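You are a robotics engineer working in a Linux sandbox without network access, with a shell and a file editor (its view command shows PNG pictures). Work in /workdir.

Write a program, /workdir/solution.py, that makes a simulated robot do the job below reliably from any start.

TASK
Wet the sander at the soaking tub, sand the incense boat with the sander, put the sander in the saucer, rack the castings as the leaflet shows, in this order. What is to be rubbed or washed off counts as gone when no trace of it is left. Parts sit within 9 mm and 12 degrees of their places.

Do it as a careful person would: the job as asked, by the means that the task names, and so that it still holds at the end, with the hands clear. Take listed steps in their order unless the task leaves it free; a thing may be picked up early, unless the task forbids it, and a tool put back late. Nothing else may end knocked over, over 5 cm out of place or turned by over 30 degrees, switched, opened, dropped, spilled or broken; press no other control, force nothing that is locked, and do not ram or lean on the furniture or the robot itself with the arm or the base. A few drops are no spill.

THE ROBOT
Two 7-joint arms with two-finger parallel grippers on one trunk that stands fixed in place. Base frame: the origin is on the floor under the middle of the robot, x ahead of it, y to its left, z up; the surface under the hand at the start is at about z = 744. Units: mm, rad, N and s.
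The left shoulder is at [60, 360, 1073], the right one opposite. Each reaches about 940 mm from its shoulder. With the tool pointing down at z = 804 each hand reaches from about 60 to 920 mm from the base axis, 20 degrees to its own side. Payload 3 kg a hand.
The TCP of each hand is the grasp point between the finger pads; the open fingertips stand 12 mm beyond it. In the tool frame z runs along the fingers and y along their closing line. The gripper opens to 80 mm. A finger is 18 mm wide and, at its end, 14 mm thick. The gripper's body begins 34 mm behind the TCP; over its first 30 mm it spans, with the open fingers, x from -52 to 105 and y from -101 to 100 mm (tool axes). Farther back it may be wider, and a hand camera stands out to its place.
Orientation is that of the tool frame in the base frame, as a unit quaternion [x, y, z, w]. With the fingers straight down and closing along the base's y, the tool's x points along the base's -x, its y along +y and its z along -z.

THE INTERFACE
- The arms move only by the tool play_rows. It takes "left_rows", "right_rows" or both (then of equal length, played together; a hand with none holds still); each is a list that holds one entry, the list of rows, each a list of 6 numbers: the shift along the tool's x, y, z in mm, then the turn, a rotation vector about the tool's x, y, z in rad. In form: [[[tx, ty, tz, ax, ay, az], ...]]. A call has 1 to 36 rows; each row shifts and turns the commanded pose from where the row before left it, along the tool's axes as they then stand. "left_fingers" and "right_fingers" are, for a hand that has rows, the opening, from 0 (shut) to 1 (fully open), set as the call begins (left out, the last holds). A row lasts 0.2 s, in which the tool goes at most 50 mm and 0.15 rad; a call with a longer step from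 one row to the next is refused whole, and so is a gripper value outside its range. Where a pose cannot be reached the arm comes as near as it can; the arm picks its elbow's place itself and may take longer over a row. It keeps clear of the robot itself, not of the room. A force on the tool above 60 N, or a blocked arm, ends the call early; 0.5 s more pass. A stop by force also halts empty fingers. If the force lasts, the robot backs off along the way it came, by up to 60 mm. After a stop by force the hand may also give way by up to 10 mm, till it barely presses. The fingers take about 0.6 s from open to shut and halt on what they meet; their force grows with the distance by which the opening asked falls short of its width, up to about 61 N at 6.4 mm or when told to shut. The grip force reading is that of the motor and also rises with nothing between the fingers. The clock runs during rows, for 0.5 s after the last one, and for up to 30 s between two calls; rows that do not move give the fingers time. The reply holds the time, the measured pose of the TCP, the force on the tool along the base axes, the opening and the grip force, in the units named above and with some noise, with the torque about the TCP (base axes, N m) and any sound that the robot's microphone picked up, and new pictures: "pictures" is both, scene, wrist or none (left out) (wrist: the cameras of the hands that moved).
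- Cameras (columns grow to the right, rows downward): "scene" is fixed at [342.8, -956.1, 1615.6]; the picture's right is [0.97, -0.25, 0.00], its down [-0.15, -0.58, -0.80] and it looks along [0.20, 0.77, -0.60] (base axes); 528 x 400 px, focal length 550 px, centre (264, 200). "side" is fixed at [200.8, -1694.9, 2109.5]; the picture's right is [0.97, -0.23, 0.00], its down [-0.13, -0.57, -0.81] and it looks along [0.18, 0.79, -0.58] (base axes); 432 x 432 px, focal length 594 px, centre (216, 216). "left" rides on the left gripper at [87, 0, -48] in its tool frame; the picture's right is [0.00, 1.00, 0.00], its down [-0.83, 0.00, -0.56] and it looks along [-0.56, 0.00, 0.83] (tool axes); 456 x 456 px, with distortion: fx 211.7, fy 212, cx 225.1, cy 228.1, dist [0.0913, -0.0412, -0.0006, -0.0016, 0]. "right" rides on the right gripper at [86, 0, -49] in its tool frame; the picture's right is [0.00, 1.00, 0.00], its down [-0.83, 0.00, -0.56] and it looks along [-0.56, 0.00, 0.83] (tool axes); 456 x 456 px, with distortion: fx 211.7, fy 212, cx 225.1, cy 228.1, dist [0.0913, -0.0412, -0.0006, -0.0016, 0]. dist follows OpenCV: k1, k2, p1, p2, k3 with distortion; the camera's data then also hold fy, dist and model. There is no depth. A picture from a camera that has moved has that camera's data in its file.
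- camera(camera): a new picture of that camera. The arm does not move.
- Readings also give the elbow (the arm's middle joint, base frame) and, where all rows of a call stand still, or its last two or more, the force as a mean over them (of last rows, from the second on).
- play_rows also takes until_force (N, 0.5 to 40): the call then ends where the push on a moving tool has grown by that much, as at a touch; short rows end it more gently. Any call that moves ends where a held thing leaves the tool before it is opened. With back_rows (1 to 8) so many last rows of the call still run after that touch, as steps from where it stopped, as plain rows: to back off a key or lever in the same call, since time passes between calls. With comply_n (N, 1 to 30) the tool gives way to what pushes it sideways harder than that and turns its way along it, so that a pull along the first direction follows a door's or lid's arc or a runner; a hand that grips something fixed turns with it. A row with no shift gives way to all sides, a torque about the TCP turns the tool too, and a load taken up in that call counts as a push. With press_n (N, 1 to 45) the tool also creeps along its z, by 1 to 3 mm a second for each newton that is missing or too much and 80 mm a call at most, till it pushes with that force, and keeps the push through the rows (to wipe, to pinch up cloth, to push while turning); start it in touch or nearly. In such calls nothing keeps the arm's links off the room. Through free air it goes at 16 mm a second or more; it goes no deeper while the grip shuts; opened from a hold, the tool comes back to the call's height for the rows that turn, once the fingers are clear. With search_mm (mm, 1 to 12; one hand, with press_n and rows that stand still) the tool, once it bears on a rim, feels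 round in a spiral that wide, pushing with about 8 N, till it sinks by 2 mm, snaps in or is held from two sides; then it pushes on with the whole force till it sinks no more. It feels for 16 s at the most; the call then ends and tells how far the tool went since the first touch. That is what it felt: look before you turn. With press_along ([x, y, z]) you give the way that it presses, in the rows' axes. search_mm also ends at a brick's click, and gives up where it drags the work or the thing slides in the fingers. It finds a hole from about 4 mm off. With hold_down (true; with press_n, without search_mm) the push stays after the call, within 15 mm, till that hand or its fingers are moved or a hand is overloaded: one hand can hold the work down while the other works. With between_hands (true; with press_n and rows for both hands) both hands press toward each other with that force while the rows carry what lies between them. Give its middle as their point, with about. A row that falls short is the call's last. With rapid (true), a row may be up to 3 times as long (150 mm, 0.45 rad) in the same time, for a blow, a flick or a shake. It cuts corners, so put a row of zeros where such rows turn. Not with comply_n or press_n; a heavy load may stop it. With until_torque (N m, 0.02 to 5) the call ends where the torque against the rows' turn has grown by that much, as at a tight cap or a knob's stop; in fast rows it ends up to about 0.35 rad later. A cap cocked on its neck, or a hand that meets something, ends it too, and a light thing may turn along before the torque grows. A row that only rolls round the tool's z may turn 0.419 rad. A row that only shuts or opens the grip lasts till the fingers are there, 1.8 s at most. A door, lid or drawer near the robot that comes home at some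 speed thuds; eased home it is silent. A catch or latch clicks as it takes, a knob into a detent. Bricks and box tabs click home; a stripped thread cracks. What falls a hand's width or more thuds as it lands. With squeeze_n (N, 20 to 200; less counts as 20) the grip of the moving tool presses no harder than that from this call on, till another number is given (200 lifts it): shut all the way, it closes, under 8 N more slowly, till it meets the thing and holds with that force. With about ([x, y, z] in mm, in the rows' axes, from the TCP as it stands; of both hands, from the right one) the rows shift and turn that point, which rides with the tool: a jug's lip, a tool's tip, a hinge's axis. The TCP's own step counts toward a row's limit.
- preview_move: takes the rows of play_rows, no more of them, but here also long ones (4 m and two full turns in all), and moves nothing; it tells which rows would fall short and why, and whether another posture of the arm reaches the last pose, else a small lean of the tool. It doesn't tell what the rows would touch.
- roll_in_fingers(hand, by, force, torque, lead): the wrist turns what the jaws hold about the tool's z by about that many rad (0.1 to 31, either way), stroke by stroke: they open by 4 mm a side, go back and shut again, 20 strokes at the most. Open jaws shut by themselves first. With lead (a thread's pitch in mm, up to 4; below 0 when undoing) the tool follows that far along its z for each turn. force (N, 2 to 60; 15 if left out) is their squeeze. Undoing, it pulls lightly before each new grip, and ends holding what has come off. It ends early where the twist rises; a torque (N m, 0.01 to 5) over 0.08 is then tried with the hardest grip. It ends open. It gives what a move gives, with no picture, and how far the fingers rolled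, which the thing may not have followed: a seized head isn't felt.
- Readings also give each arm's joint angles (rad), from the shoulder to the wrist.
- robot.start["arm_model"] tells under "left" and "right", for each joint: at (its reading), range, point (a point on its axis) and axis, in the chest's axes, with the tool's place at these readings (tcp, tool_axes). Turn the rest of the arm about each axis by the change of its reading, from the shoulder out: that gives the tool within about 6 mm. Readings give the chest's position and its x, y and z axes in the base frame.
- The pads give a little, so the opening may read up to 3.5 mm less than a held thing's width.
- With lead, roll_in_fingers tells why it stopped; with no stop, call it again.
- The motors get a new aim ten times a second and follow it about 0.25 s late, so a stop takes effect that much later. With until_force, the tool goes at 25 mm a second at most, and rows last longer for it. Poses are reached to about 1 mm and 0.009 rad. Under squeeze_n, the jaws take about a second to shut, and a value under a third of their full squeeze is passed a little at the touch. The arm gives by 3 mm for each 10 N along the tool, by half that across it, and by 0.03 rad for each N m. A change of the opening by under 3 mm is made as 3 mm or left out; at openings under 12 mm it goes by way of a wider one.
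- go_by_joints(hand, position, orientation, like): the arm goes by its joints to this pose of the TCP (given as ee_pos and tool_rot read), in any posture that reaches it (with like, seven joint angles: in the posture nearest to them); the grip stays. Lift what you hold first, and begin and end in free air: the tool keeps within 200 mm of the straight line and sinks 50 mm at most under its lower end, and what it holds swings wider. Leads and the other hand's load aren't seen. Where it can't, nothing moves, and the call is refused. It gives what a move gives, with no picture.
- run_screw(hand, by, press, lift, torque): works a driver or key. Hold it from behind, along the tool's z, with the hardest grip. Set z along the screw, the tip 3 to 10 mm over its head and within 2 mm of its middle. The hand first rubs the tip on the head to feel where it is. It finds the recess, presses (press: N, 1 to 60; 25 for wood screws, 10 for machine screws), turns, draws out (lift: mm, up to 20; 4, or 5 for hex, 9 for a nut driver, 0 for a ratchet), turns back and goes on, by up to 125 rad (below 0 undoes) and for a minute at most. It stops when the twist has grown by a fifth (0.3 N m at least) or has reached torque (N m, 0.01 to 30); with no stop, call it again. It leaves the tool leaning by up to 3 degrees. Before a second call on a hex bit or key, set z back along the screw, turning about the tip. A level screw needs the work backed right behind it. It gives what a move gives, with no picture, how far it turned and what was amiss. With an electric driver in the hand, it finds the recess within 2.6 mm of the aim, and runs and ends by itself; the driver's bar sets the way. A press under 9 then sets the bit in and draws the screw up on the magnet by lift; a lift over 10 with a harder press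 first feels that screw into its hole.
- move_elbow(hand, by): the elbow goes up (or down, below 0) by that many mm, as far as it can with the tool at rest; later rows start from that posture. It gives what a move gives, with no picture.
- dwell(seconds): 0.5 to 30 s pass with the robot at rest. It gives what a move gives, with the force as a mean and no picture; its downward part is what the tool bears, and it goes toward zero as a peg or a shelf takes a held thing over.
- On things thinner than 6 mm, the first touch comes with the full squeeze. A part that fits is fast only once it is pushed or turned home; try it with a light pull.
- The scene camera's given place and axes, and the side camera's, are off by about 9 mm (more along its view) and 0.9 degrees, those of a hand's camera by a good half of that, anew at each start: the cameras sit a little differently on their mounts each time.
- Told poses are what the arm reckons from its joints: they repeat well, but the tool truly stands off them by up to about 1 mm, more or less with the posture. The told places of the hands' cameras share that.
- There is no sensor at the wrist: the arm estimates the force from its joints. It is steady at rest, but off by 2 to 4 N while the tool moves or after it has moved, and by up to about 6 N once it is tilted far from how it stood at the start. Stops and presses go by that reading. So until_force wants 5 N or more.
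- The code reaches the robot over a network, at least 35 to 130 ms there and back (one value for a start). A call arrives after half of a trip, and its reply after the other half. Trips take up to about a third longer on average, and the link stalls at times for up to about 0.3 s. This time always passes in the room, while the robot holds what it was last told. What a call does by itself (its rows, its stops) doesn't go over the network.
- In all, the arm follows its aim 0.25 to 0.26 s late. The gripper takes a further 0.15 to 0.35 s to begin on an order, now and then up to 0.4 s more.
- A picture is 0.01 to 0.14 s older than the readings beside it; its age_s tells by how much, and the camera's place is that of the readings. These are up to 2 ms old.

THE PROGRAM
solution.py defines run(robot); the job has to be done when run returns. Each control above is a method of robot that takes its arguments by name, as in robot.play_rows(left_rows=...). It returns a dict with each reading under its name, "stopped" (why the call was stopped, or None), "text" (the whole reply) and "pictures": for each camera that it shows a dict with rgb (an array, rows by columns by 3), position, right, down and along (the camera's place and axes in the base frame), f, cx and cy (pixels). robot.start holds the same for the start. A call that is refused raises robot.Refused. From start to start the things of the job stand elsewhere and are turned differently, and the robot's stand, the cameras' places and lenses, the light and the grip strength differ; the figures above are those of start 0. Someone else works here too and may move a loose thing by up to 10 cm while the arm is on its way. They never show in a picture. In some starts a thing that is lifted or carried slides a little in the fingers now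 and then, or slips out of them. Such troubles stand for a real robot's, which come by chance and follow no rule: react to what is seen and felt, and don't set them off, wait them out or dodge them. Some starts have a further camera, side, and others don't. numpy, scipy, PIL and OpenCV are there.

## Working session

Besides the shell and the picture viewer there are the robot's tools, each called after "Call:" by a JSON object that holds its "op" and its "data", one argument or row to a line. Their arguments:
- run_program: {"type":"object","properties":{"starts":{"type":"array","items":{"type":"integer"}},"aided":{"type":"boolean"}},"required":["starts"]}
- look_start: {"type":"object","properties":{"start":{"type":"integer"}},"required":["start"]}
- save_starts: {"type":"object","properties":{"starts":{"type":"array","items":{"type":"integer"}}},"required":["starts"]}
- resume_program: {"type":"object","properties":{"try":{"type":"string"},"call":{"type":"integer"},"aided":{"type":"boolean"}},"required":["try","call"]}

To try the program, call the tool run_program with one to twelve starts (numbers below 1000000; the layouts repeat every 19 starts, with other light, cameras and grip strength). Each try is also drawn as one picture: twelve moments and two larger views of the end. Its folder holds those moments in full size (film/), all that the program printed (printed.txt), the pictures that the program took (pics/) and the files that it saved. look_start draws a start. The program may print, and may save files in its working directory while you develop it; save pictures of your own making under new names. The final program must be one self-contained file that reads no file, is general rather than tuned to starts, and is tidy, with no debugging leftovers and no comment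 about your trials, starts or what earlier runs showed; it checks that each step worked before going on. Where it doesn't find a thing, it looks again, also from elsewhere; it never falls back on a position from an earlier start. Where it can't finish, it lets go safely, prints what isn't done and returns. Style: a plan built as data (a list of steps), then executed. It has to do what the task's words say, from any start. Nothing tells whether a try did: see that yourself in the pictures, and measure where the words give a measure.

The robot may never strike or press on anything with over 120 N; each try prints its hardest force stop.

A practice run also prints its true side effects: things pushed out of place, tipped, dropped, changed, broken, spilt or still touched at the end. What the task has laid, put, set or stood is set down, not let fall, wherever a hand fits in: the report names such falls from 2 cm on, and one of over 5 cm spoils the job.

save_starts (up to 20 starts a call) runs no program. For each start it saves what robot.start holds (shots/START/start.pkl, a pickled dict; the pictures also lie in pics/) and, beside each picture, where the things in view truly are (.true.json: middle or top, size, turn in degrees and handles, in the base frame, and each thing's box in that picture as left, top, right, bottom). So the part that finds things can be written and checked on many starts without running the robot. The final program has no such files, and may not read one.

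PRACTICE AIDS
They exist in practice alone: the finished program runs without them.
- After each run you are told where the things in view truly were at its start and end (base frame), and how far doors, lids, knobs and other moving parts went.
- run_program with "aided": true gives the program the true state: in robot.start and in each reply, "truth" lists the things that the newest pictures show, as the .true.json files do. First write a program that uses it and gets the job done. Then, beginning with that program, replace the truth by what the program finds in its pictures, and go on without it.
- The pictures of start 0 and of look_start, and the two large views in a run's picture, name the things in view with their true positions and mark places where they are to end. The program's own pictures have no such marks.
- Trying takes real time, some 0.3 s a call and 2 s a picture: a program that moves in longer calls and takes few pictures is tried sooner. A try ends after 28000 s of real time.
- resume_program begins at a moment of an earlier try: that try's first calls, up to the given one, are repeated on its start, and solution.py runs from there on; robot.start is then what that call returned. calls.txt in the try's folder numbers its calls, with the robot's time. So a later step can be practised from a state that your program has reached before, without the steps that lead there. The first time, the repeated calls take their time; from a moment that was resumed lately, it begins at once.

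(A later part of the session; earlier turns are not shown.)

View /workdir/runs/067_start86/film.png

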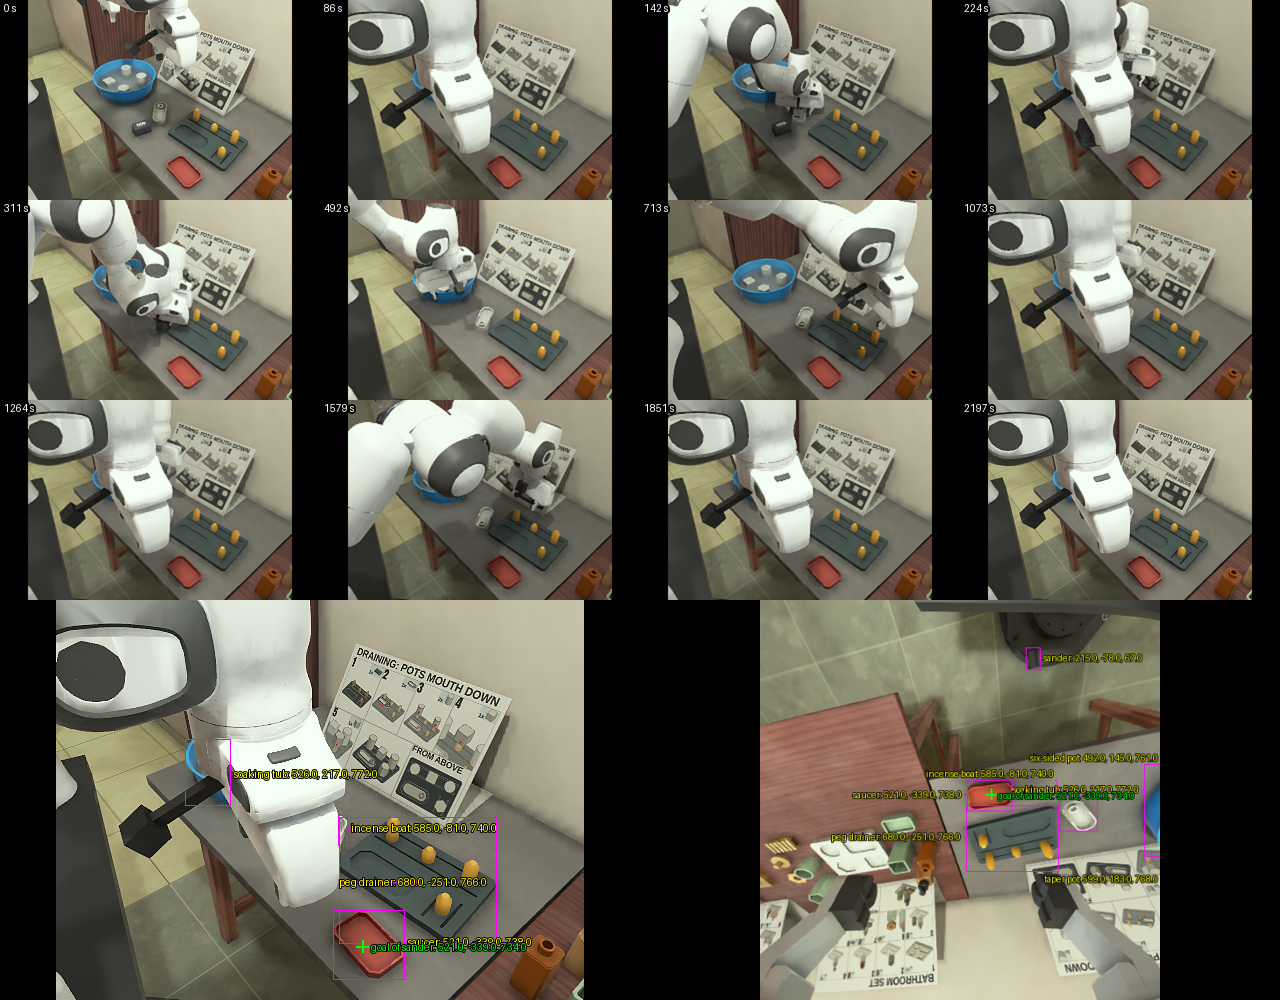

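```bash
cd /workdir; wc -l src/*; cat src/a_head.py src/d_arms.py
```

```text
   84 src/a_head.py
  134 src/b_shapes.py
  306 src/c_vision.py
  179 src/d_arms.py
  104 src/e_grasps.py
  233 src/f_bench.py
  240 src/g_sight.py
  543 src/h_job.py
 1823 total
"""Wet-sand the incense boat, put the sander away and rack the castings.

The hand cameras are calibrated on the spot and every thing is located by fitting its outline
to their pictures.  Grasps and paths are chosen against a height map of what was found.
Lengths are in mm, angles in rad; a pose is a 4 x 4 matrix in the base frame.
"""
import contextlib
import copy
import functools
import itertools
import math
from collections import namedtuple

import cv2
import numpy as np
from scipy.ndimage import gaussian_filter1d
from scipy.optimize import least_squares
from scipy.spatial import ConvexHull
from scipy.spatial.transform import Rotation

PI = math.pi
DEG = PI / 180
UP = np.array([0.0, 0.0, 1.0])
HANDS = ("left", "right")


class Setback(Exception):
    """Something did not go as planned; the step looks again and starts over."""


# ---------------------------------------------------------------- poses

def pose(x=0.0, y=0.0, z=0.0, yaw=0.0):
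    c, s = math.cos(yaw), math.sin(yaw)
    return np.array([[c, -s, 0, x], [s, c, 0, y], [0, 0, 1, z], [0, 0, 0, 1.0]])


def turned(rx=0.0, ry=0.0, rz=0.0):
    out = np.eye(4)
    out[:3, :3] = cv2.Rodrigues(np.array([rx, ry, rz], float))[0]
    return out


def inverse(frame):
    return np.linalg.inv(frame)


def apply(frame, points):
    return points @ np.swapaxes(frame[..., :3, :3], -1, -2) + frame[..., None, :3, 3]


def raised(frame, by):
    return pose(z=by) @ frame


def nudged(frame, step):
    """The pose shifted by step[:3] and turned about its own origin by step[3:]."""
    out = turned(*step[3:]) @ frame
    out[:3, 3] = frame[:3, 3] + step[:3]
    return out


def yaw_of(frame):
    return math.atan2(frame[1, 0] - frame[0, 1], frame[0, 0] + frame[1, 1])


def tilt_of(frame):
    return math.acos(np.clip(frame[2, 2], -1, 1))


def wrap(angle, period=2 * PI):
    return (angle + period / 2) % period - period / 2


def unit(vectors):
    return vectors / (np.linalg.norm(vectors, axis=-1, keepdims=True) + 1e-12)


def apart(a, b):
    """Distance and angle between two poses."""
    angle = math.acos(np.clip(((a[:3, :3] * b[:3, :3]).sum() - 1) / 2, -1, 1))
    return float(np.linalg.norm(a[:3, 3] - b[:3, 3])), angle


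# ---------------------------------------------------------------- arms

SIDE = {"left": 1, "right": -1}
OTHER = {"left": "right", "right": "left"}
SHOULDERS = {hand: np.array([60.0, 360.0 * SIDE[hand], 1073.0]) for hand in HANDS}
UPPER_ARM, FOREARM, FOREARM_SKEW = 326.5, 392.5, 0.21
ARM_LENGTH = UPPER_ARM + FOREARM
WRIST_BEHIND, WRIST_ASIDE, WRIST_SKIN = 207, 88, 25
ROLL_MIDDLE, ROLL_RANGE = PI / 4, 2.86
ELBOW_UP = (0, -0.9, 0, 2.7, 0, 1.35, 0)
ELBOW_OUT = (-0.3, 0.5, 0.6, 2.0, 0, 0.5, -1.4)
DOWN = np.diag([-1.0, 1.0, -1.0, 1.0])
STILL = [0.0] * 6
WIDE_OPEN = 80


def pointing(x, y, z, heading=0.0, lean=0.0):
    """A tool pose with the fingers down; the camera looks along `heading` and the hand leans that way."""
    return pose(x, y, z, heading) @ DOWN @ turned(ry=lean)


def bearing(hand, point):
    return math.atan2(point[1] - SHOULDERS[hand][1], point[0] - SHOULDERS[hand][0])


def penalty(margin, least, scale):
    """A cost that grows as a margin shrinks and is endless below the least one."""
    return np.where(margin > least, scale / (np.maximum(margin - least, 0) + scale / 6), np.inf)


def posture(hand, tools):
    """For tool poses: how far the wrist is from the shoulder, how far it is rolled from its middle, and bent."""
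    x, y, z = np.einsum("...ij,...i->j...", tools[..., :3, :3], SHOULDERS[hand] - tools[..., :3, 3])
    aside, behind = np.hypot(x, y) - WRIST_ASIDE, -z - WRIST_BEHIND
    stretch = np.hypot(aside, behind)
    at_wrist = np.arccos(np.clip((FOREARM ** 2 + stretch ** 2 - UPPER_ARM ** 2) / (2 * FOREARM * stretch), -1, 1))
    return (stretch, np.abs(wrap(np.arctan2(y, x) + SIDE[hand] * ROLL_MIDDLE)),
            np.arctan2(aside, behind) - at_wrist - FOREARM_SKEW)


def wrist_points(hand, tools):
    """For tool poses: points a little above the underside of the wrist and of the forearm's end."""
    axis = tools[..., :3, 2]
    behind = tools[..., :3, 3] - WRIST_BEHIND * axis
    onward = unit(SHOULDERS[hand] - behind)
    hinge = unit(np.cross(axis, onward))
    joint = behind + WRIST_ASIDE * np.cross(hinge, axis)
    forearm = [joint + a * hinge + b * onward for a in (-60, 0, 60) for b in (0, 50, 100)]
    return np.stack([behind] + forearm, -2) - 35 * UP


def strain(hand, tools):
    """How near these tool poses are to the limits of the arm's reach and of its wrist."""
    stretch, roll, bend = posture(hand, tools)
    return penalty(ARM_LENGTH - stretch, 8, 20) + penalty(ROLL_RANGE - roll, 0.35, 0.4) + 8 * np.maximum(0.1 - bend, 0)


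def within_reach(hand, tool):
    """The pose, drawn toward the shoulder if the arm is too short for it."""
    for _ in range(2):
        excess = max(posture(hand, tool)[0] + 6 - ARM_LENGTH, 0)
        tool = pose(*excess * unit(SHOULDERS[hand][:2] - tool[:2, 3])) @ tool
    return tool


def course(hand, start, end, pace):
    """The poses of a straight move, one for each row; the wrist rolls the way that its range allows."""
    def state(tool):
        middle = bearing(hand, tool[:3, 3]) - SIDE[hand] * ROLL_MIDDLE
        heading = middle + wrap(yaw_of(tool @ DOWN) - middle)
        return np.r_[tool[:3, 3], heading, cv2.Rodrigues((pose(yaw=-heading) @ tool @ DOWN)[:3, :3])[0][:, 0]]

    a, b = state(start), state(end)
    count = math.ceil(max(np.linalg.norm((b - a)[:3]) / pace, np.linalg.norm((b - a)[3:]) / 0.12, 1))
    between = np.linspace(a, b, count + 1)[1:-1]
    return [within_reach(hand, pose(*s[:4]) @ turned(*s[4:]) @ DOWN) for s in between] + [end]


class Arms:
    """The robot's controls in terms of tool poses."""

    def __init__(self, robot):
        self.robot, self.readings = robot, robot.start
        self.mounts = {hand: np.zeros(6) for hand in HANDS}

    def tool(self, hand):
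        frame = pose(*self.readings[hand + "_ee_pos"])
        frame[:3, :3] = Rotation.from_quat(self.readings[hand + "_tool_rot"]).as_matrix()
        return frame

    def opening(self, hand):
        return self.readings[hand + "_gripper_width"]

    def play(self, hand, rows, **options):
        """Plays rows and tells why they were stopped, if they were."""
        for first in range(0, len(rows), 36):
            self.readings = self.robot.play_rows(**{hand + "_rows": [rows[first:first + 36]]}, **options)
            if self.readings["stopped"]:
                break
        return self.readings["stopped"]

    def follow(self, hand, tools, **options):
        steps = [inverse(a) @ b for a, b in zip([self.tool(hand)] + tools, tools)]
        rows = [np.r_[step[:3, 3], cv2.Rodrigues(step[:3, :3])[0][:, 0]].tolist() for step in steps]
        return self.play(hand, rows, **options)

    def move(self, hand, *waypoints, pace=35):
        """Goes through free air and comes to rest."""
        tools = []
        for start, end in zip((self.tool(hand),) + waypoints, waypoints):
            tools += course(hand, start, end, min(pace, 20) if end[2, 3] < start[2, 3] - 5 else pace) + [end]
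        stopped = self.follow(hand, tools)
        distance, angle = apart(self.tool(hand), waypoints[-1])
        if stopped or distance > 15 or angle > 0.1:
            raise Setback(f"the {hand} hand fell short: {stopped or 'out of reach'}")

    def feel(self, hand, target, pace=5):
        """Goes slowly and tells whether the hand met something; a true touch comes twice at one place."""
        for _ in range(4):
            before = self.tool(hand)
            stopped = self.follow(hand, course(hand, before, target, pace), until_force=6)
            if stopped and ("left the tool" in stopped or "blocked" in stopped):
                raise Setback(f"the {hand} hand fell short: {stopped}")
            if not stopped or apart(before, self.tool(hand))[0] < 2:
                break
        return bool(stopped)

    def push(self, hand, depth, force):
        """Pushes straight down and comes back up, or stops where that takes more than some force."""
        step = -UP @ self.tool(hand)[:3, :3] * depth / 14
        rows = [np.r_[way * step, 0, 0, 0].tolist() for way in [1] * 14 + [0] * 8 + [-1] * 14]
        self.play(hand, rows, until_force=force)

    def pressing(self, hand, force):
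        """The options for rows that press straight down."""
        return {"press_n": force, "press_along": (-UP @ self.tool(hand)[:3, :3]).tolist()}

    def rub(self, hand, stroke, force):
        """Presses down and goes to and fro a few times; tells whether the other arm left room for that."""
        rows = [np.r_[way * stroke @ self.tool(hand)[:3, :3] / 2, 0, 0, 0].tolist() for way in (1, 1, 0, -1, -1, 0)]
        stopped = self.play(hand, rows * 6, **self.pressing(hand, force))
        if stopped and "other arm" not in stopped:
            raise Setback(f"the strokes were cut short: {stopped}")
        return not stopped and "out of reach" not in self.readings["text"]

    def lift_elbow(self, hand):
        """Brings the elbow back up if it has swung out to one side."""
        tool = self.tool(hand)
        wrist = tool[:3, 3] - WRIST_BEHIND * tool[:3, 2] - SHOULDERS[hand]
        elbow = self.readings[hand + "_elbow"] - SHOULDERS[hand]
        if unit(np.cross(wrist, elbow)) @ unit(np.cross(wrist, UP)) < math.cos(0.3):
            self.readings = self.robot.move_elbow(hand=hand, by=300)

    def wound_up(self, hand):
        """Whether the upper arm or the forearm has rolled so far that the next joint bends the wrong way."""
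        return np.abs(self.readings[hand + "_joint angles"])[[2, 4]].max() > PI / 2

    def ease(self, hand, tool, like=ELBOW_UP):
        """Goes by the joints, in free air, to a pose with the arm like that; tells whether there was a way."""
        try:
            self.readings = self.robot.go_by_joints(hand=hand, position=tool[:3, 3].tolist(), like=list(like),
                                                    orientation=Rotation.from_matrix(tool[:3, :3]).as_quat().tolist())
        except self.robot.Refused:
            return False
        return True

    def fingers(self, hand, opening):
        self.play(hand, [STILL] * 4, **{hand + "_fingers": min(opening / WIDE_OPEN, 1.0)})

    def grip(self, hand):
        """Shuts the fingers softly and presses hard only once they are in touch."""
        for rows, squeeze in ((4, 20), (2, 200)):
            self.play(hand, [STILL] * rows, squeeze_n=squeeze, **{hand + "_fingers": 0.0})

    def view(self, hand):
        picture = self.robot.camera(camera=hand)["pictures"][hand]
        return View(picture, self.mounts[hand], self.tool(hand), self.opening(hand))
```

```bash
cd /workdir; cat src/h_job.py
```

```text
# ---------------------------------------------------------------- handling

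Load = namedtuple("Load", "name grasp")
PARKED = {hand: pointing(330, 430 * SIDE[hand], 1120) for hand in HANDS}
UPRIGHT = {hand: pointing(620, 360 * SIDE[hand], 1100) for hand in HANDS}
ABOVE_ALL = 105


class Handler:
    """Looking, taking, carrying and setting down."""

    def __init__(self, robot):
        self.arms, self.bench = Arms(robot), Bench()
        self.sight = Sight(self.bench)
        self.loads, self.aims = {}, {}

    def holder_of(self, name):
        return next((hand for hand, load in self.loads.items() if load.name == name), None)

    def travel(self, hand, target, alone=True):
        """Goes to a pose in free air, over the things but no higher than needed."""
        if alone:
            self.park(OTHER[hand])
        start, gap = self.arms.tool(hand), self.bench.room()
        points = np.vstack([HAND_POINTS, finger_points(WIDE_OPEN)])
        if hand in self.loads:
            name, held = self.loads[hand]
            points = np.vstack([points, apply(inverse(held.tool), outline_points(name))])
        lowest = min(start[2, 3], target[2, 3])
        for level in np.arange(lowest, max(lowest, self.bench.level + 330) + 1, 10):
            ends = [raised(end, max(level - end[2, 3], 0)) for end in (start, target)]
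            tools = np.array(ends[:1] + course(hand, *ends, 8))
            swept = np.hstack([apply(tools, points), wrist_points(hand, tools) - WRIST_SKIN * UP])
            if gap(swept).min() > 17 and swept[..., 2].min() > self.bench.level + 20:
                break
        self.aims[hand] = target
        self.arms.move(hand, *ends, target, pace=20 if hand in self.loads else 35)
        self.arms.lift_elbow(hand)

    def park(self, hand):
        if apart(self.arms.tool(hand), PARKED[hand])[0] > 30:
            self.rise(hand, ABOVE_ALL + 40)
            self.travel(hand, PARKED[hand], alone=False)
            self.arms.ease(hand, PARKED[hand])

    def unwind(self, hand):
        """Frees a wound-up arm; its joints turn back best while the upper arm stands upright."""
        if self.arms.wound_up(hand):
            with contextlib.suppress(Setback):
                self.rise(hand, ABOVE_ALL + 40)
                self.travel(hand, UPRIGHT[hand])
            if not self.arms.ease(hand, UPRIGHT[hand]):
                self.arms.ease(hand, raised(self.arms.tool(hand), 80))

    def rise(self, hand, height):
        tool = self.arms.tool(hand)
        if tool[2, 3] < self.bench.level + height - 3:
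            self.arms.move(hand, raised(tool, self.bench.level + height - tool[2, 3]))

    def look(self, hand):
        view = self.arms.view(hand)
        if hand in self.loads:
            name, held = self.loads[hand]
            if self.arms.opening(hand) < held.width - 5:
                raise Setback(f"the {name} slipped out of the fingers")
            self.loads[hand] = Load(name, self.sight.in_hand(name, held, view))
        return view

    def lookout(self, hand, point, height, turn=0.0, lean=0.0):
        """The tool's pose for a view of a point from above it, or from as near as the arm reaches."""
        toward = bearing(hand, point)
        tool = pointing(*point[:2], self.bench.level + height, toward + turn, lean)
        gap = self.bench.room()
        for _ in range(50):
            if posture(hand, tool)[0] < ARM_LENGTH - 18 and gap(apply(tool, HAND_POINTS)) > 25:
                break
            tool = pose(-10 * math.cos(toward), -10 * math.sin(toward), 2) @ tool
        return tool

    def look_at(self, hand, *where):
        self.travel(hand, self.lookout(hand, *where))
        return self.look(hand)

    def nearest_hand(self, point):
        return min(HANDS, key=lambda hand: math.dist(point[:2], SHOULDERS[hand][:2]) + 200 * (hand in self.loads)
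                   + 0.3 * math.dist(point[:2], self.arms.tool(hand)[:2, 3]))

    def circle(self, point):
        """Close, slanting views of a point from four sides."""
        hand, views = self.nearest_hand(point), []
        for turn in np.array([-2.2, -0.75, 0.75, 2.2]) - SIDE[hand] * ROLL_MIDDLE:
            short = pose(*point, bearing(hand, point) + turn) @ pose(-35)
            views.append(self.look_at(hand, short[:2, 3], 135, turn, -15 * DEG))
        return views

    def seek(self, name):
        """Looks for a thing, first around where it was and then all over the bench."""
        looks = [((600, y), self.bench.area()) for y in (250, 0, -200, -400)]
        if name in self.bench.places:
            last = middle(name, self.bench.places.pop(name))
            looks[:0] = [(last, near(last, 170))] * 3
        views, tried = [], []
        for (point, area), turn in zip(looks, itertools.cycle((0, 1, -1))):
            views.append(self.look_at(self.nearest_hand(point), point, 200 + 15 * len(views), turn))
            for other in self.sight.missing(views[-1]):
                self.sight.confirm(other, views[-1:])
            frame, score = self.sight.search(name, views[-2:], area, RESTS[name] + AFLOAT.get(name, []), shunned=tried)
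            if name in FIXTURES and score > SURE:
                self.sight.note(name, frame, views)
                return
            if name in CARRIED and score > SURE - 0.08 * min(len(views) - 1, 2):
                tried.append(middle(name, frame))
                if self.sight.inspect(name, frame, self.circle(tried[-1])):
                    return
        raise Setback(f"the {name} is nowhere to be seen")

    def find_lost(self):
        for name in SHAPES:
            if name not in self.bench.places and not self.holder_of(name):
                self.seek(name)

    def observe(self, hand, *names):
        """Makes sure where some things are, and that the others in the hand's view have not been moved."""
        view = self.look(hand)
        for name in dict.fromkeys(self.sight.missing(view) + list(names)):
            known = self.bench.places[name]
            if not self.sight.confirm(name, [view]):
                self.seek(name)
            if name not in names and drift(name, known, self.bench.places[name]) > 6:
                raise Setback(f"the {name} is not where it was")
        return view

    def take(self, hand, name, chosen):
        """Grips a thing after a last look at it; tells whether it still lay fit for that grasp."""
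        planned = self.bench.places[name] @ chosen.tool
        height = max(55, self.bench.level + ABOVE_ALL + 5 - planned[2, 3])
        self.unwind(hand)
        self.travel(hand, raised(planned, height))
        self.observe(hand, name)
        frame = self.bench.places[name]
        ways = [spun(chosen, turn) for turn in around(WAYS[name])]
        chosen = min(ways, key=lambda way: apart(frame @ way.tool, planned)[1])
        distance, angle = apart(frame @ chosen.tool, planned)
        if distance > 12 or angle > 0.3 or not self.bench.allows(hand, name, frame, chosen):
            return False
        self.travel(hand, raised(frame @ chosen.tool, height))
        self.arms.fingers(hand, chosen.width + FINGER_ROOM)
        if self.arms.feel(hand, frame @ chosen.tool) and apart(self.arms.tool(hand), frame @ chosen.tool)[0] > 3:
            raise Setback(f"the {hand} hand met something on its way down to the {name}")
        self.arms.grip(hand)
        if abs(self.arms.opening(hand) - chosen.width + 1) > 3.5:
            raise Setback(f"the {hand} hand did not close on the {name} as it should")
        self.loads[hand] = Load(name, chosen._replace(tool=inverse(frame) @ self.arms.tool(hand)))
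        del self.bench.places[name]
        return True

    def let_go(self, hand):
        """Opens the fingers a little, draws the hand up and opens them fully."""
        if hand in self.loads:
            name, held = self.loads.pop(hand)
            self.sight.note(name, self.sight.rested(name, self.arms.tool(hand) @ inverse(held.tool)), [])
        self.arms.fingers(hand, self.arms.opening(hand) + FINGER_ROOM)
        self.rise(hand, ABOVE_ALL + 35)
        self.arms.fingers(hand, WIDE_OPEN)

    def peel_off(self, hand, name, held):
        """If a thing that was let go has come up with one finger, sets it on its far edge and levers it off."""
        for _ in range(8):
            if not (side := self.sight.clinging(name, held, self.look(hand))):
                return
            print(f"The {name} clings to a finger.")
            tool = self.bench.places[name] @ held.tool @ pose(y=-side * FINGER_ROOM / 3)
            self.arms.fingers(hand, held.width + FINGER_ROOM)
            if not self.arms.feel(hand, raised(tool, 10)):
                self.arms.move(hand, nudged(tool, np.r_[10 * UP, 9 * DEG * side * np.cross(tool[:3, 1], UP)]))
                self.arms.push(hand, 26, 30)
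            self.rise(hand, ABOVE_ALL + 35)
            self.arms.fingers(hand, WIDE_OPEN)

    def lower(self, hand, frame):
        """Lowers the load to a pose until it touches; gives how far above that pose it did."""
        tool = frame @ self.loads[hand].grasp.tool
        if not (self.arms.feel(hand, raised(tool, 8)) or self.arms.feel(hand, raised(tool, -10), pace=1.5)):
            raise Setback(f"nothing bears the {self.loads[hand].name} where it was to be set")
        return self.arms.tool(hand)[2, 3] - tool[2, 3]

    def set_down(self, hand, target):
        """Sets the load down after a last look at its place; tells whether both were still fit for that."""
        name, held = self.loads[hand]
        base = self.bench.under(middle(name, target))[0]
        height = self.bench.level + ABOVE_ALL - target[2, 3] if base in ("drainer", "saucer") else 30
        self.travel(hand, raised(target, height) @ held.tool)
        if base in ("drainer", "saucer"):
            seat = inverse(self.bench.places[base]) @ target
            self.observe(hand, base)
            if drift(name, self.bench.places[base] @ seat, target) > 5:
                return False
            target = self.bench.places[base] @ seat
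        else:
            self.observe(hand)
        seen = self.loads[hand].grasp
        if not alike(held, seen) and not self.bench.allows(hand, name, target, seen):
            return False
        self.travel(hand, raised(target, height) @ seen.tool)
        if self.lower(hand, target) > 12:
            raise Setback(f"the {name} met something on its way down")
        self.let_go(hand)
        self.peel_off(hand, name, seen)
        self.observe(hand, name)
        return True

    def next_leg(self, bench, name, goals, *freed):
        """The next leg for a thing, by the hands that hold nothing else than it or the freed things."""
        hands = [hand for hand in HANDS if hand not in self.loads or self.loads[hand].name in (name, *freed)]
        hand, begun = self.holder_of(name), None
        if hand:
            begun = Leg(hand, self.loads[hand].grasp, self.arms.tool(hand) @ inverse(self.loads[hand].grasp.tool))
        return bench.route(name, goals, hands, begun)

    def go_leg(self, name, leg):
        if self.holder_of(name) or self.take(leg.hand, name, leg.grasp):
            self.set_down(leg.hand, leg.target)

    def drag(self, name, hand, tool, shift):
        """Draws a thing along with the shut fingers on its top, or in its mouth if that is up."""
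        self.travel(hand, raised(tool, 50))
        self.arms.fingers(hand, 0)
        options = self.arms.pressing(hand, 6) if self.arms.feel(hand, raised(tool, -2), pace=3) else {}
        self.arms.follow(hand, course(hand, self.arms.tool(hand), shift @ self.arms.tool(hand), 4), **options)
        self.rise(hand, ABOVE_ALL + 35)
        self.arms.fingers(hand, WIDE_OPEN)
        self.sight.note(name, shift @ self.bench.places[name], [])
        self.observe(hand, name)

    def make_way(self, name, goals):
        """Moves aside what lies in a thing's way or keeps a hand from it; else draws the thing into the open."""
        for other in CARRIED:
            if other != name and self.next_leg(self.bench.supposing(other), name, goals, other):
                stops = self.bench.stopovers(other, tipped=True)
                while (leg := self.next_leg(self.bench, other, stops)) and (
                        close := [math.dist(stop[:3, 3], leg.target[:3, 3]) < 20 for stop in stops]).count(True):
                    if self.next_leg(self.bench.supposing(other, leg.target), name, goals, other):
                        return self.go_leg(other, leg)
                    stops = [stop for stop, tried in zip(stops, close) if not tried]
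        free = [hand for hand in HANDS if hand not in self.loads]
        if name in self.bench.places and goals and self.bench.handling(name, goals, GRASPS[name])[0].min() < np.inf:
            if way := self.bench.dragging(name, free):
                return self.drag(name, *way)
        raise Setback(f"no hand can bring the {name} to its place")

    def lies(self, name, goals):
        """Whether a thing was last seen at one of these poses."""
        return name in self.bench.places and any(drift(name, self.bench.places[name], each) < 6
                                                 for goal in goals for each in variants(goal, WAYS[name]))

    def carry(self, name, goals):
        """Brings a thing to one of the poses that `goals` gives, by way of the bench if need be."""
        for _ in range(9):
            if self.lies(name, goals()):
                return
            if leg := self.next_leg(self.bench, name, goals()):
                self.go_leg(name, leg)
            else:
                self.make_way(name, goals())
        raise Setback(f"the {name} did not get to its place")

    def free_hands(self):
        """Gets both hands into free air and gives the names of the things that they have lost."""
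        held = [load.name for load in self.loads.values()]
        entangled = apart(*map(self.arms.tool, HANDS))[0] < 300
        for hand in sorted(HANDS, key=lambda hand: -self.arms.tool(hand)[2, 3]) * (2 if entangled else 1):
            with contextlib.suppress(Setback):
                self.arms.play(hand, [STILL] * 3)
                load = self.loads.get(hand)
                if load and self.arms.opening(hand) > load.grasp.width - 5:
                    self.rise(hand, ABOVE_ALL + SHAPES[load.name].height)
                else:
                    self.let_go(hand)
                if entangled:
                    self.park(hand)
        return [name for name in held if not self.holder_of(name)]

    def recover(self):
        """After a setback: frees the hands, finds what is lost and shuns the poses at which it happened."""
        self.bench.mishaps += self.aims.items()
        lost = self.free_hands()
        for hand in HANDS:
            self.unwind(hand)
        for name in lost:
            self.seek(name)
        if self.bench.border:
            self.find_lost()


# ---------------------------------------------------------------- the job

SEATS = {
    "sander": ("saucer", pose(z=SAUCER_FLOOR)),
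    "boat": ("drainer", pose(*POCKET, POCKET_FLOOR)),
    **{name: ("drainer", pose(x, y, RIBS)) for name, (x, y, _) in zip(POTS, PEGS)},
}
CALIBRATION_VIEWS = [(560, 90, 345, 0, 15), (570, 0, 240, -65, 0), (600, 0, 220, 0, 25), (510, 0, 200, 0, -15),
                     (570, 0, 240, 65, 0)]
SANDING_FORCE, SANDING_ROUNDS, STAYS_WET = 10, 3, 40
WAY_IN = [(140, 0, 105), (100, 0, 70), (60, 0, 70), (STROKE_FAR, 0, 30)]


def over(station, x, y, z):
    """The sanding hand's pose with the middle of the sander's face so far along, across and above the rim."""
    return station.frame @ pose(x, y, SHAPES["boat"].height + z) @ station.sanding.tool


class Job(Handler):
    """The steps of the job.  Each may be called again after a setback."""

    def __init__(self, robot):
        super().__init__(robot)
        self.survey_lines = itertools.cycle([(-200, 70), (-80, 220), (-300, 0)])
        self.station = None
        self.cramped = []
        self.rough = {0.0: SANDING_ROUNDS, PI: SANDING_ROUNDS}
        self.wetted = -np.inf

    def survey(self):
        """Calibrates both hand cameras and finds every thing."""
        views, places = [], self.bench.places
        places.clear()
        for hand, y in zip(("right", "left"), next(self.survey_lines)):
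            if "tub" in places:
                y = np.clip(places["tub"][1, 3] - 100, -60, 200)
            toward = bearing(hand, (600, y))
            own = [self.look_at(hand, (x, y + aside * SIDE[hand]), height, turn * DEG - toward / 2, lean * DEG)
                   for x, aside, height, turn, lean in CALIBRATION_VIEWS]
            self.arms.mounts[hand][:] = mount_from_features(own)
            views += [view.remasked() for view in own]
            self.sight.take_stock(views if places else own)
        if not places:
            raise Setback("the tub is nowhere to be seen")
        for hand, name, height, turn in (("left", "tub", 180, 0), ("left", "boat", 140, 0), ("right", "boat", 140, 0),
                                         ("right", "drainer", 150, -1), ("right", "saucer", 140, 0)):
            if name in places:
                views.append(self.look_at(hand, places[name][:2, 3], height, turn))
        self.sight.take_stock(views)
        self.find_lost()
        self.bench.mark_border()

    def suits(self, station):
        """Whether there is room to work at a station."""
        if any(drift("boat", station.frame, frame) < 30 for frame in self.cramped):
            return False
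        return self.bench.station_costs([station.frame], station.hand, [station.hold], [station.sanding]).min() < np.inf

    def choose_station(self):
        """Keeps the station if it still suits, else the grasp on the sander if that is possible."""
        def candidates():
            if self.station:
                yield self.station
            if self.holder_of("sander"):
                yield from self.bench.stations([self.station.hand], [self.station.sanding])
            yield from self.bench.stations(HANDS, SANDING_GRASPS)
            raise Setback("there is no room to sand the boat")

        self.station = next(filter(self.suits, candidates()))

    def boat_goals(self):
        return [self.station.frame @ pose(yaw=end) for end in self.rough]

    def lay_out(self):
        """Lays the boat where there is room for two hands, unless the sander still lies there."""
        self.choose_station()
        if self.bench.crowding([self.station.frame], "boat")[0] < np.inf:
            self.carry("boat", self.boat_goals)

    def fetch_sander(self):
        """Takes the sander as the sanding needs it, anew if it has shifted in the fingers."""
        self.choose_station()
        hand, sanding = self.station.hand, self.station.sanding
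        ways = [sanding, spun(sanding, PI)]

        def costs(frames):
            return self.bench.costs(frames, ways, "sander")[:, HANDS.index(hand)]

        for _ in range(5):
            holder = self.holder_of("sander")
            if holder == hand and any(alike(self.loads[hand].grasp, way) for way in ways):
                return
            if not holder and costs([self.bench.places["sander"]]).min() < np.inf:
                self.take(hand, "sander", ways[costs([self.bench.places["sander"]]).argmin()])
            else:
                stops = self.bench.stopovers("sander")
                total = costs(stops).min(1) + self.bench.crowding(stops, "sander")
                self.carry("sander", lambda: list(itertools.compress(stops, total < total.min() + 2)))
        raise Setback("the sander could not be taken")

    def wet(self):
        """Holds the sander's face under the water for a moment."""
        for _ in range(3):
            self.fetch_sander()
            hand = self.station.hand
            dips, held = self.bench.dips(), self.loads[hand].grasp
            dip = dips[self.bench.costs(dips, [held])[:, HANDS.index(hand), 0].argmin()]
            self.unwind(hand)
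            self.travel(hand, raised(dip, ABOVE_ALL) @ held.tool)
            self.observe(hand, "tub")
            if drift("tub", dip, self.bench.dips()[0]) < 4 and alike(held, self.loads[hand].grasp):
                break
        self.travel(hand, raised(dip, ABOVE_ALL) @ self.loads[hand].grasp.tool)
        if self.arms.feel(hand, dip @ self.loads[hand].grasp.tool):
            raise Setback("the sander met something on its way into the water")
        self.arms.play(hand, [STILL] * 12)
        self.arms.move(hand, raised(self.arms.tool(hand), 40))
        self.arms.play(hand, [STILL] * 5)
        self.wetted = self.arms.readings["t"]

    def sand_rim(self, station, side):
        """Rubs along one side, after a stroke in the air in which the elbow settles; tells whether it could."""
        hand, above = station.hand, over(station, STROKE_FAR, side, 14)
        self.arms.move(hand, above, over(station, STROKE_NEAR - 10, side, 14), above, pace=10)
        if not self.arms.feel(hand, over(station, STROKE_FAR, side, -8), pace=2):
            raise Setback("the sander did not meet the boat")
        stroke = station.frame[:3, 0] * (STROKE_NEAR - STROKE_FAR)
        through = all(self.arms.rub(hand, stroke, SANDING_FORCE) for _ in range(2))
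        self.arms.move(hand, above)
        return through

    def sand_half(self, end):
        """With the boat held at one end, rubs the sander along both rims of the other half."""
        hand, holder, hold = self.station.hand, OTHER[self.station.hand], self.station.hold
        above = raised(self.station.frame @ hold.tool, ABOVE_ALL + 50)
        self.travel(holder, above)
        self.arms.ease(holder, above, ELBOW_OUT)
        if not self.take(holder, "boat", spun(hold, end)):
            return
        station = self.station._replace(frame=self.sight.rested("boat", self.arms.tool(holder) @ inverse(hold.tool)))
        self.bench.places["boat"] = station.frame @ pose(yaw=end)
        del self.loads[holder]
        way_in = [over(station, *point) for point in WAY_IN]
        self.cramped.append(station.frame)
        self.travel(hand, way_in[0], alone=False)
        self.arms.move(hand, *way_in)
        for side in (STROKE_SIDE, -STROKE_SIDE) * 2:
            if not any(self.sand_rim(station, side) for _ in range(3)):
                raise Setback("the arms are in each other's way")
        self.arms.move(hand, *way_in[::-1])
        self.park(hand)
        self.cramped.pop()
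        self.let_go(holder)
        self.observe(holder, "boat")
        self.rough[end] -= 1
        if self.smooth(holder, end):
            del self.rough[end]
        elif self.rough[end] <= 0:
            print("Not sure: one half of the boat's rim still looks stained after repeated sanding.")
            del self.rough[end]

    def smooth(self, hand, end):
        """Whether a close look shows one half of the boat's rim free of crust."""
        point = (self.bench.places["boat"] @ pose(yaw=end) @ pose(20))[:2, 3]
        for turn in (0, -SIDE[hand]):
            view = self.look_at(hand, point, ABOVE_ALL, turn)
            if self.sight.confirm("boat", [view]):
                return not crusted(view, self.bench.places["boat"] @ pose(yaw=end))
        return False

    def sand(self):
        """Sands each half of the boat until it is smooth, and keeps the sander wet."""
        for _ in range(30):
            if not self.rough:
                return
            self.fetch_sander()
            if not self.lies("boat", self.boat_goals()):
                self.carry("boat", self.boat_goals)
            elif self.arms.readings["t"] > self.wetted + STAYS_WET:
                self.wet()
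            else:
                self.sand_half(min(self.rough, key=lambda end: drift("boat", self.bench.places["boat"],
                                                                     self.station.frame @ pose(yaw=end))))
        raise Setback("the sanding does not get on")

    def put(self, name):
        """Puts a thing in its seat on another."""
        base, seat = SEATS[name]
        self.carry(name, lambda: [self.bench.places[base] @ seat])

    def check(self):
        """Looks at the saucer and the drainer once more and puts right what is out of its seat."""
        for base in ("saucer", "drainer"):
            point = self.bench.places[base][:2, 3]
            hand = self.nearest_hand(point)
            self.travel(hand, self.lookout(hand, point, 170))
            self.observe(hand, base, *(name for name in SEATS if SEATS[name][0] == base))
        for name in SEATS:
            self.put(name)

    def withdraw(self):
        """Sets down whatever the hands still hold and draws them back."""
        for name, _ in list(self.loads.values()):
            stops = self.bench.stopovers(name)
            self.carry(name, lambda: stops)
        for hand in HANDS:
            self.park(hand)


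Step = namedtuple("Step", "words action arguments", defaults=[()])

PLAN = [
    Step("look over the bench", Job.survey),
    Step("lay the boat ready", Job.lay_out),
    Step("wet the sander at the soaking tub", Job.wet),
    Step("sand the incense boat", Job.sand),
    Step("put the sander in the saucer", Job.put, ["sander"]),
    Step("rack the incense boat", Job.put, ["boat"]),
    Step("rack a taper pot", Job.put, ["taper pot"]),
    Step("rack the other taper pot", Job.put, ["second taper pot"]),
    Step("rack the cube pot", Job.put, ["cube pot"]),
    Step("rack the six-sided pot", Job.put, ["six-sided pot"]),
    Step("check that all is in its place", Job.check),
    Step("draw the hands back", Job.withdraw),
]


def carry_out(job, step, attempts=10):
    """Tries a step until it works and tells whether it did."""
    for attempt in range(attempts):
        try:
            if attempt:
                job.recover()
            step.action(job, *step.arguments)
            return True
        except (Setback, job.arms.robot.Refused) as trouble:
            print(f"{step.words}: {trouble}")
    return False


def run(robot):
    job = Job(robot)
    for number, step in enumerate(PLAN):
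        if not carry_out(job, step):
            for last in (Step("free the hands", Job.free_hands), PLAN[-1]):
                carry_out(job, last)
            print("Not done:", "; ".join(left.words for left in PLAN[number:-1] or PLAN[-1:]))
            return
    print("The job is done.")
```

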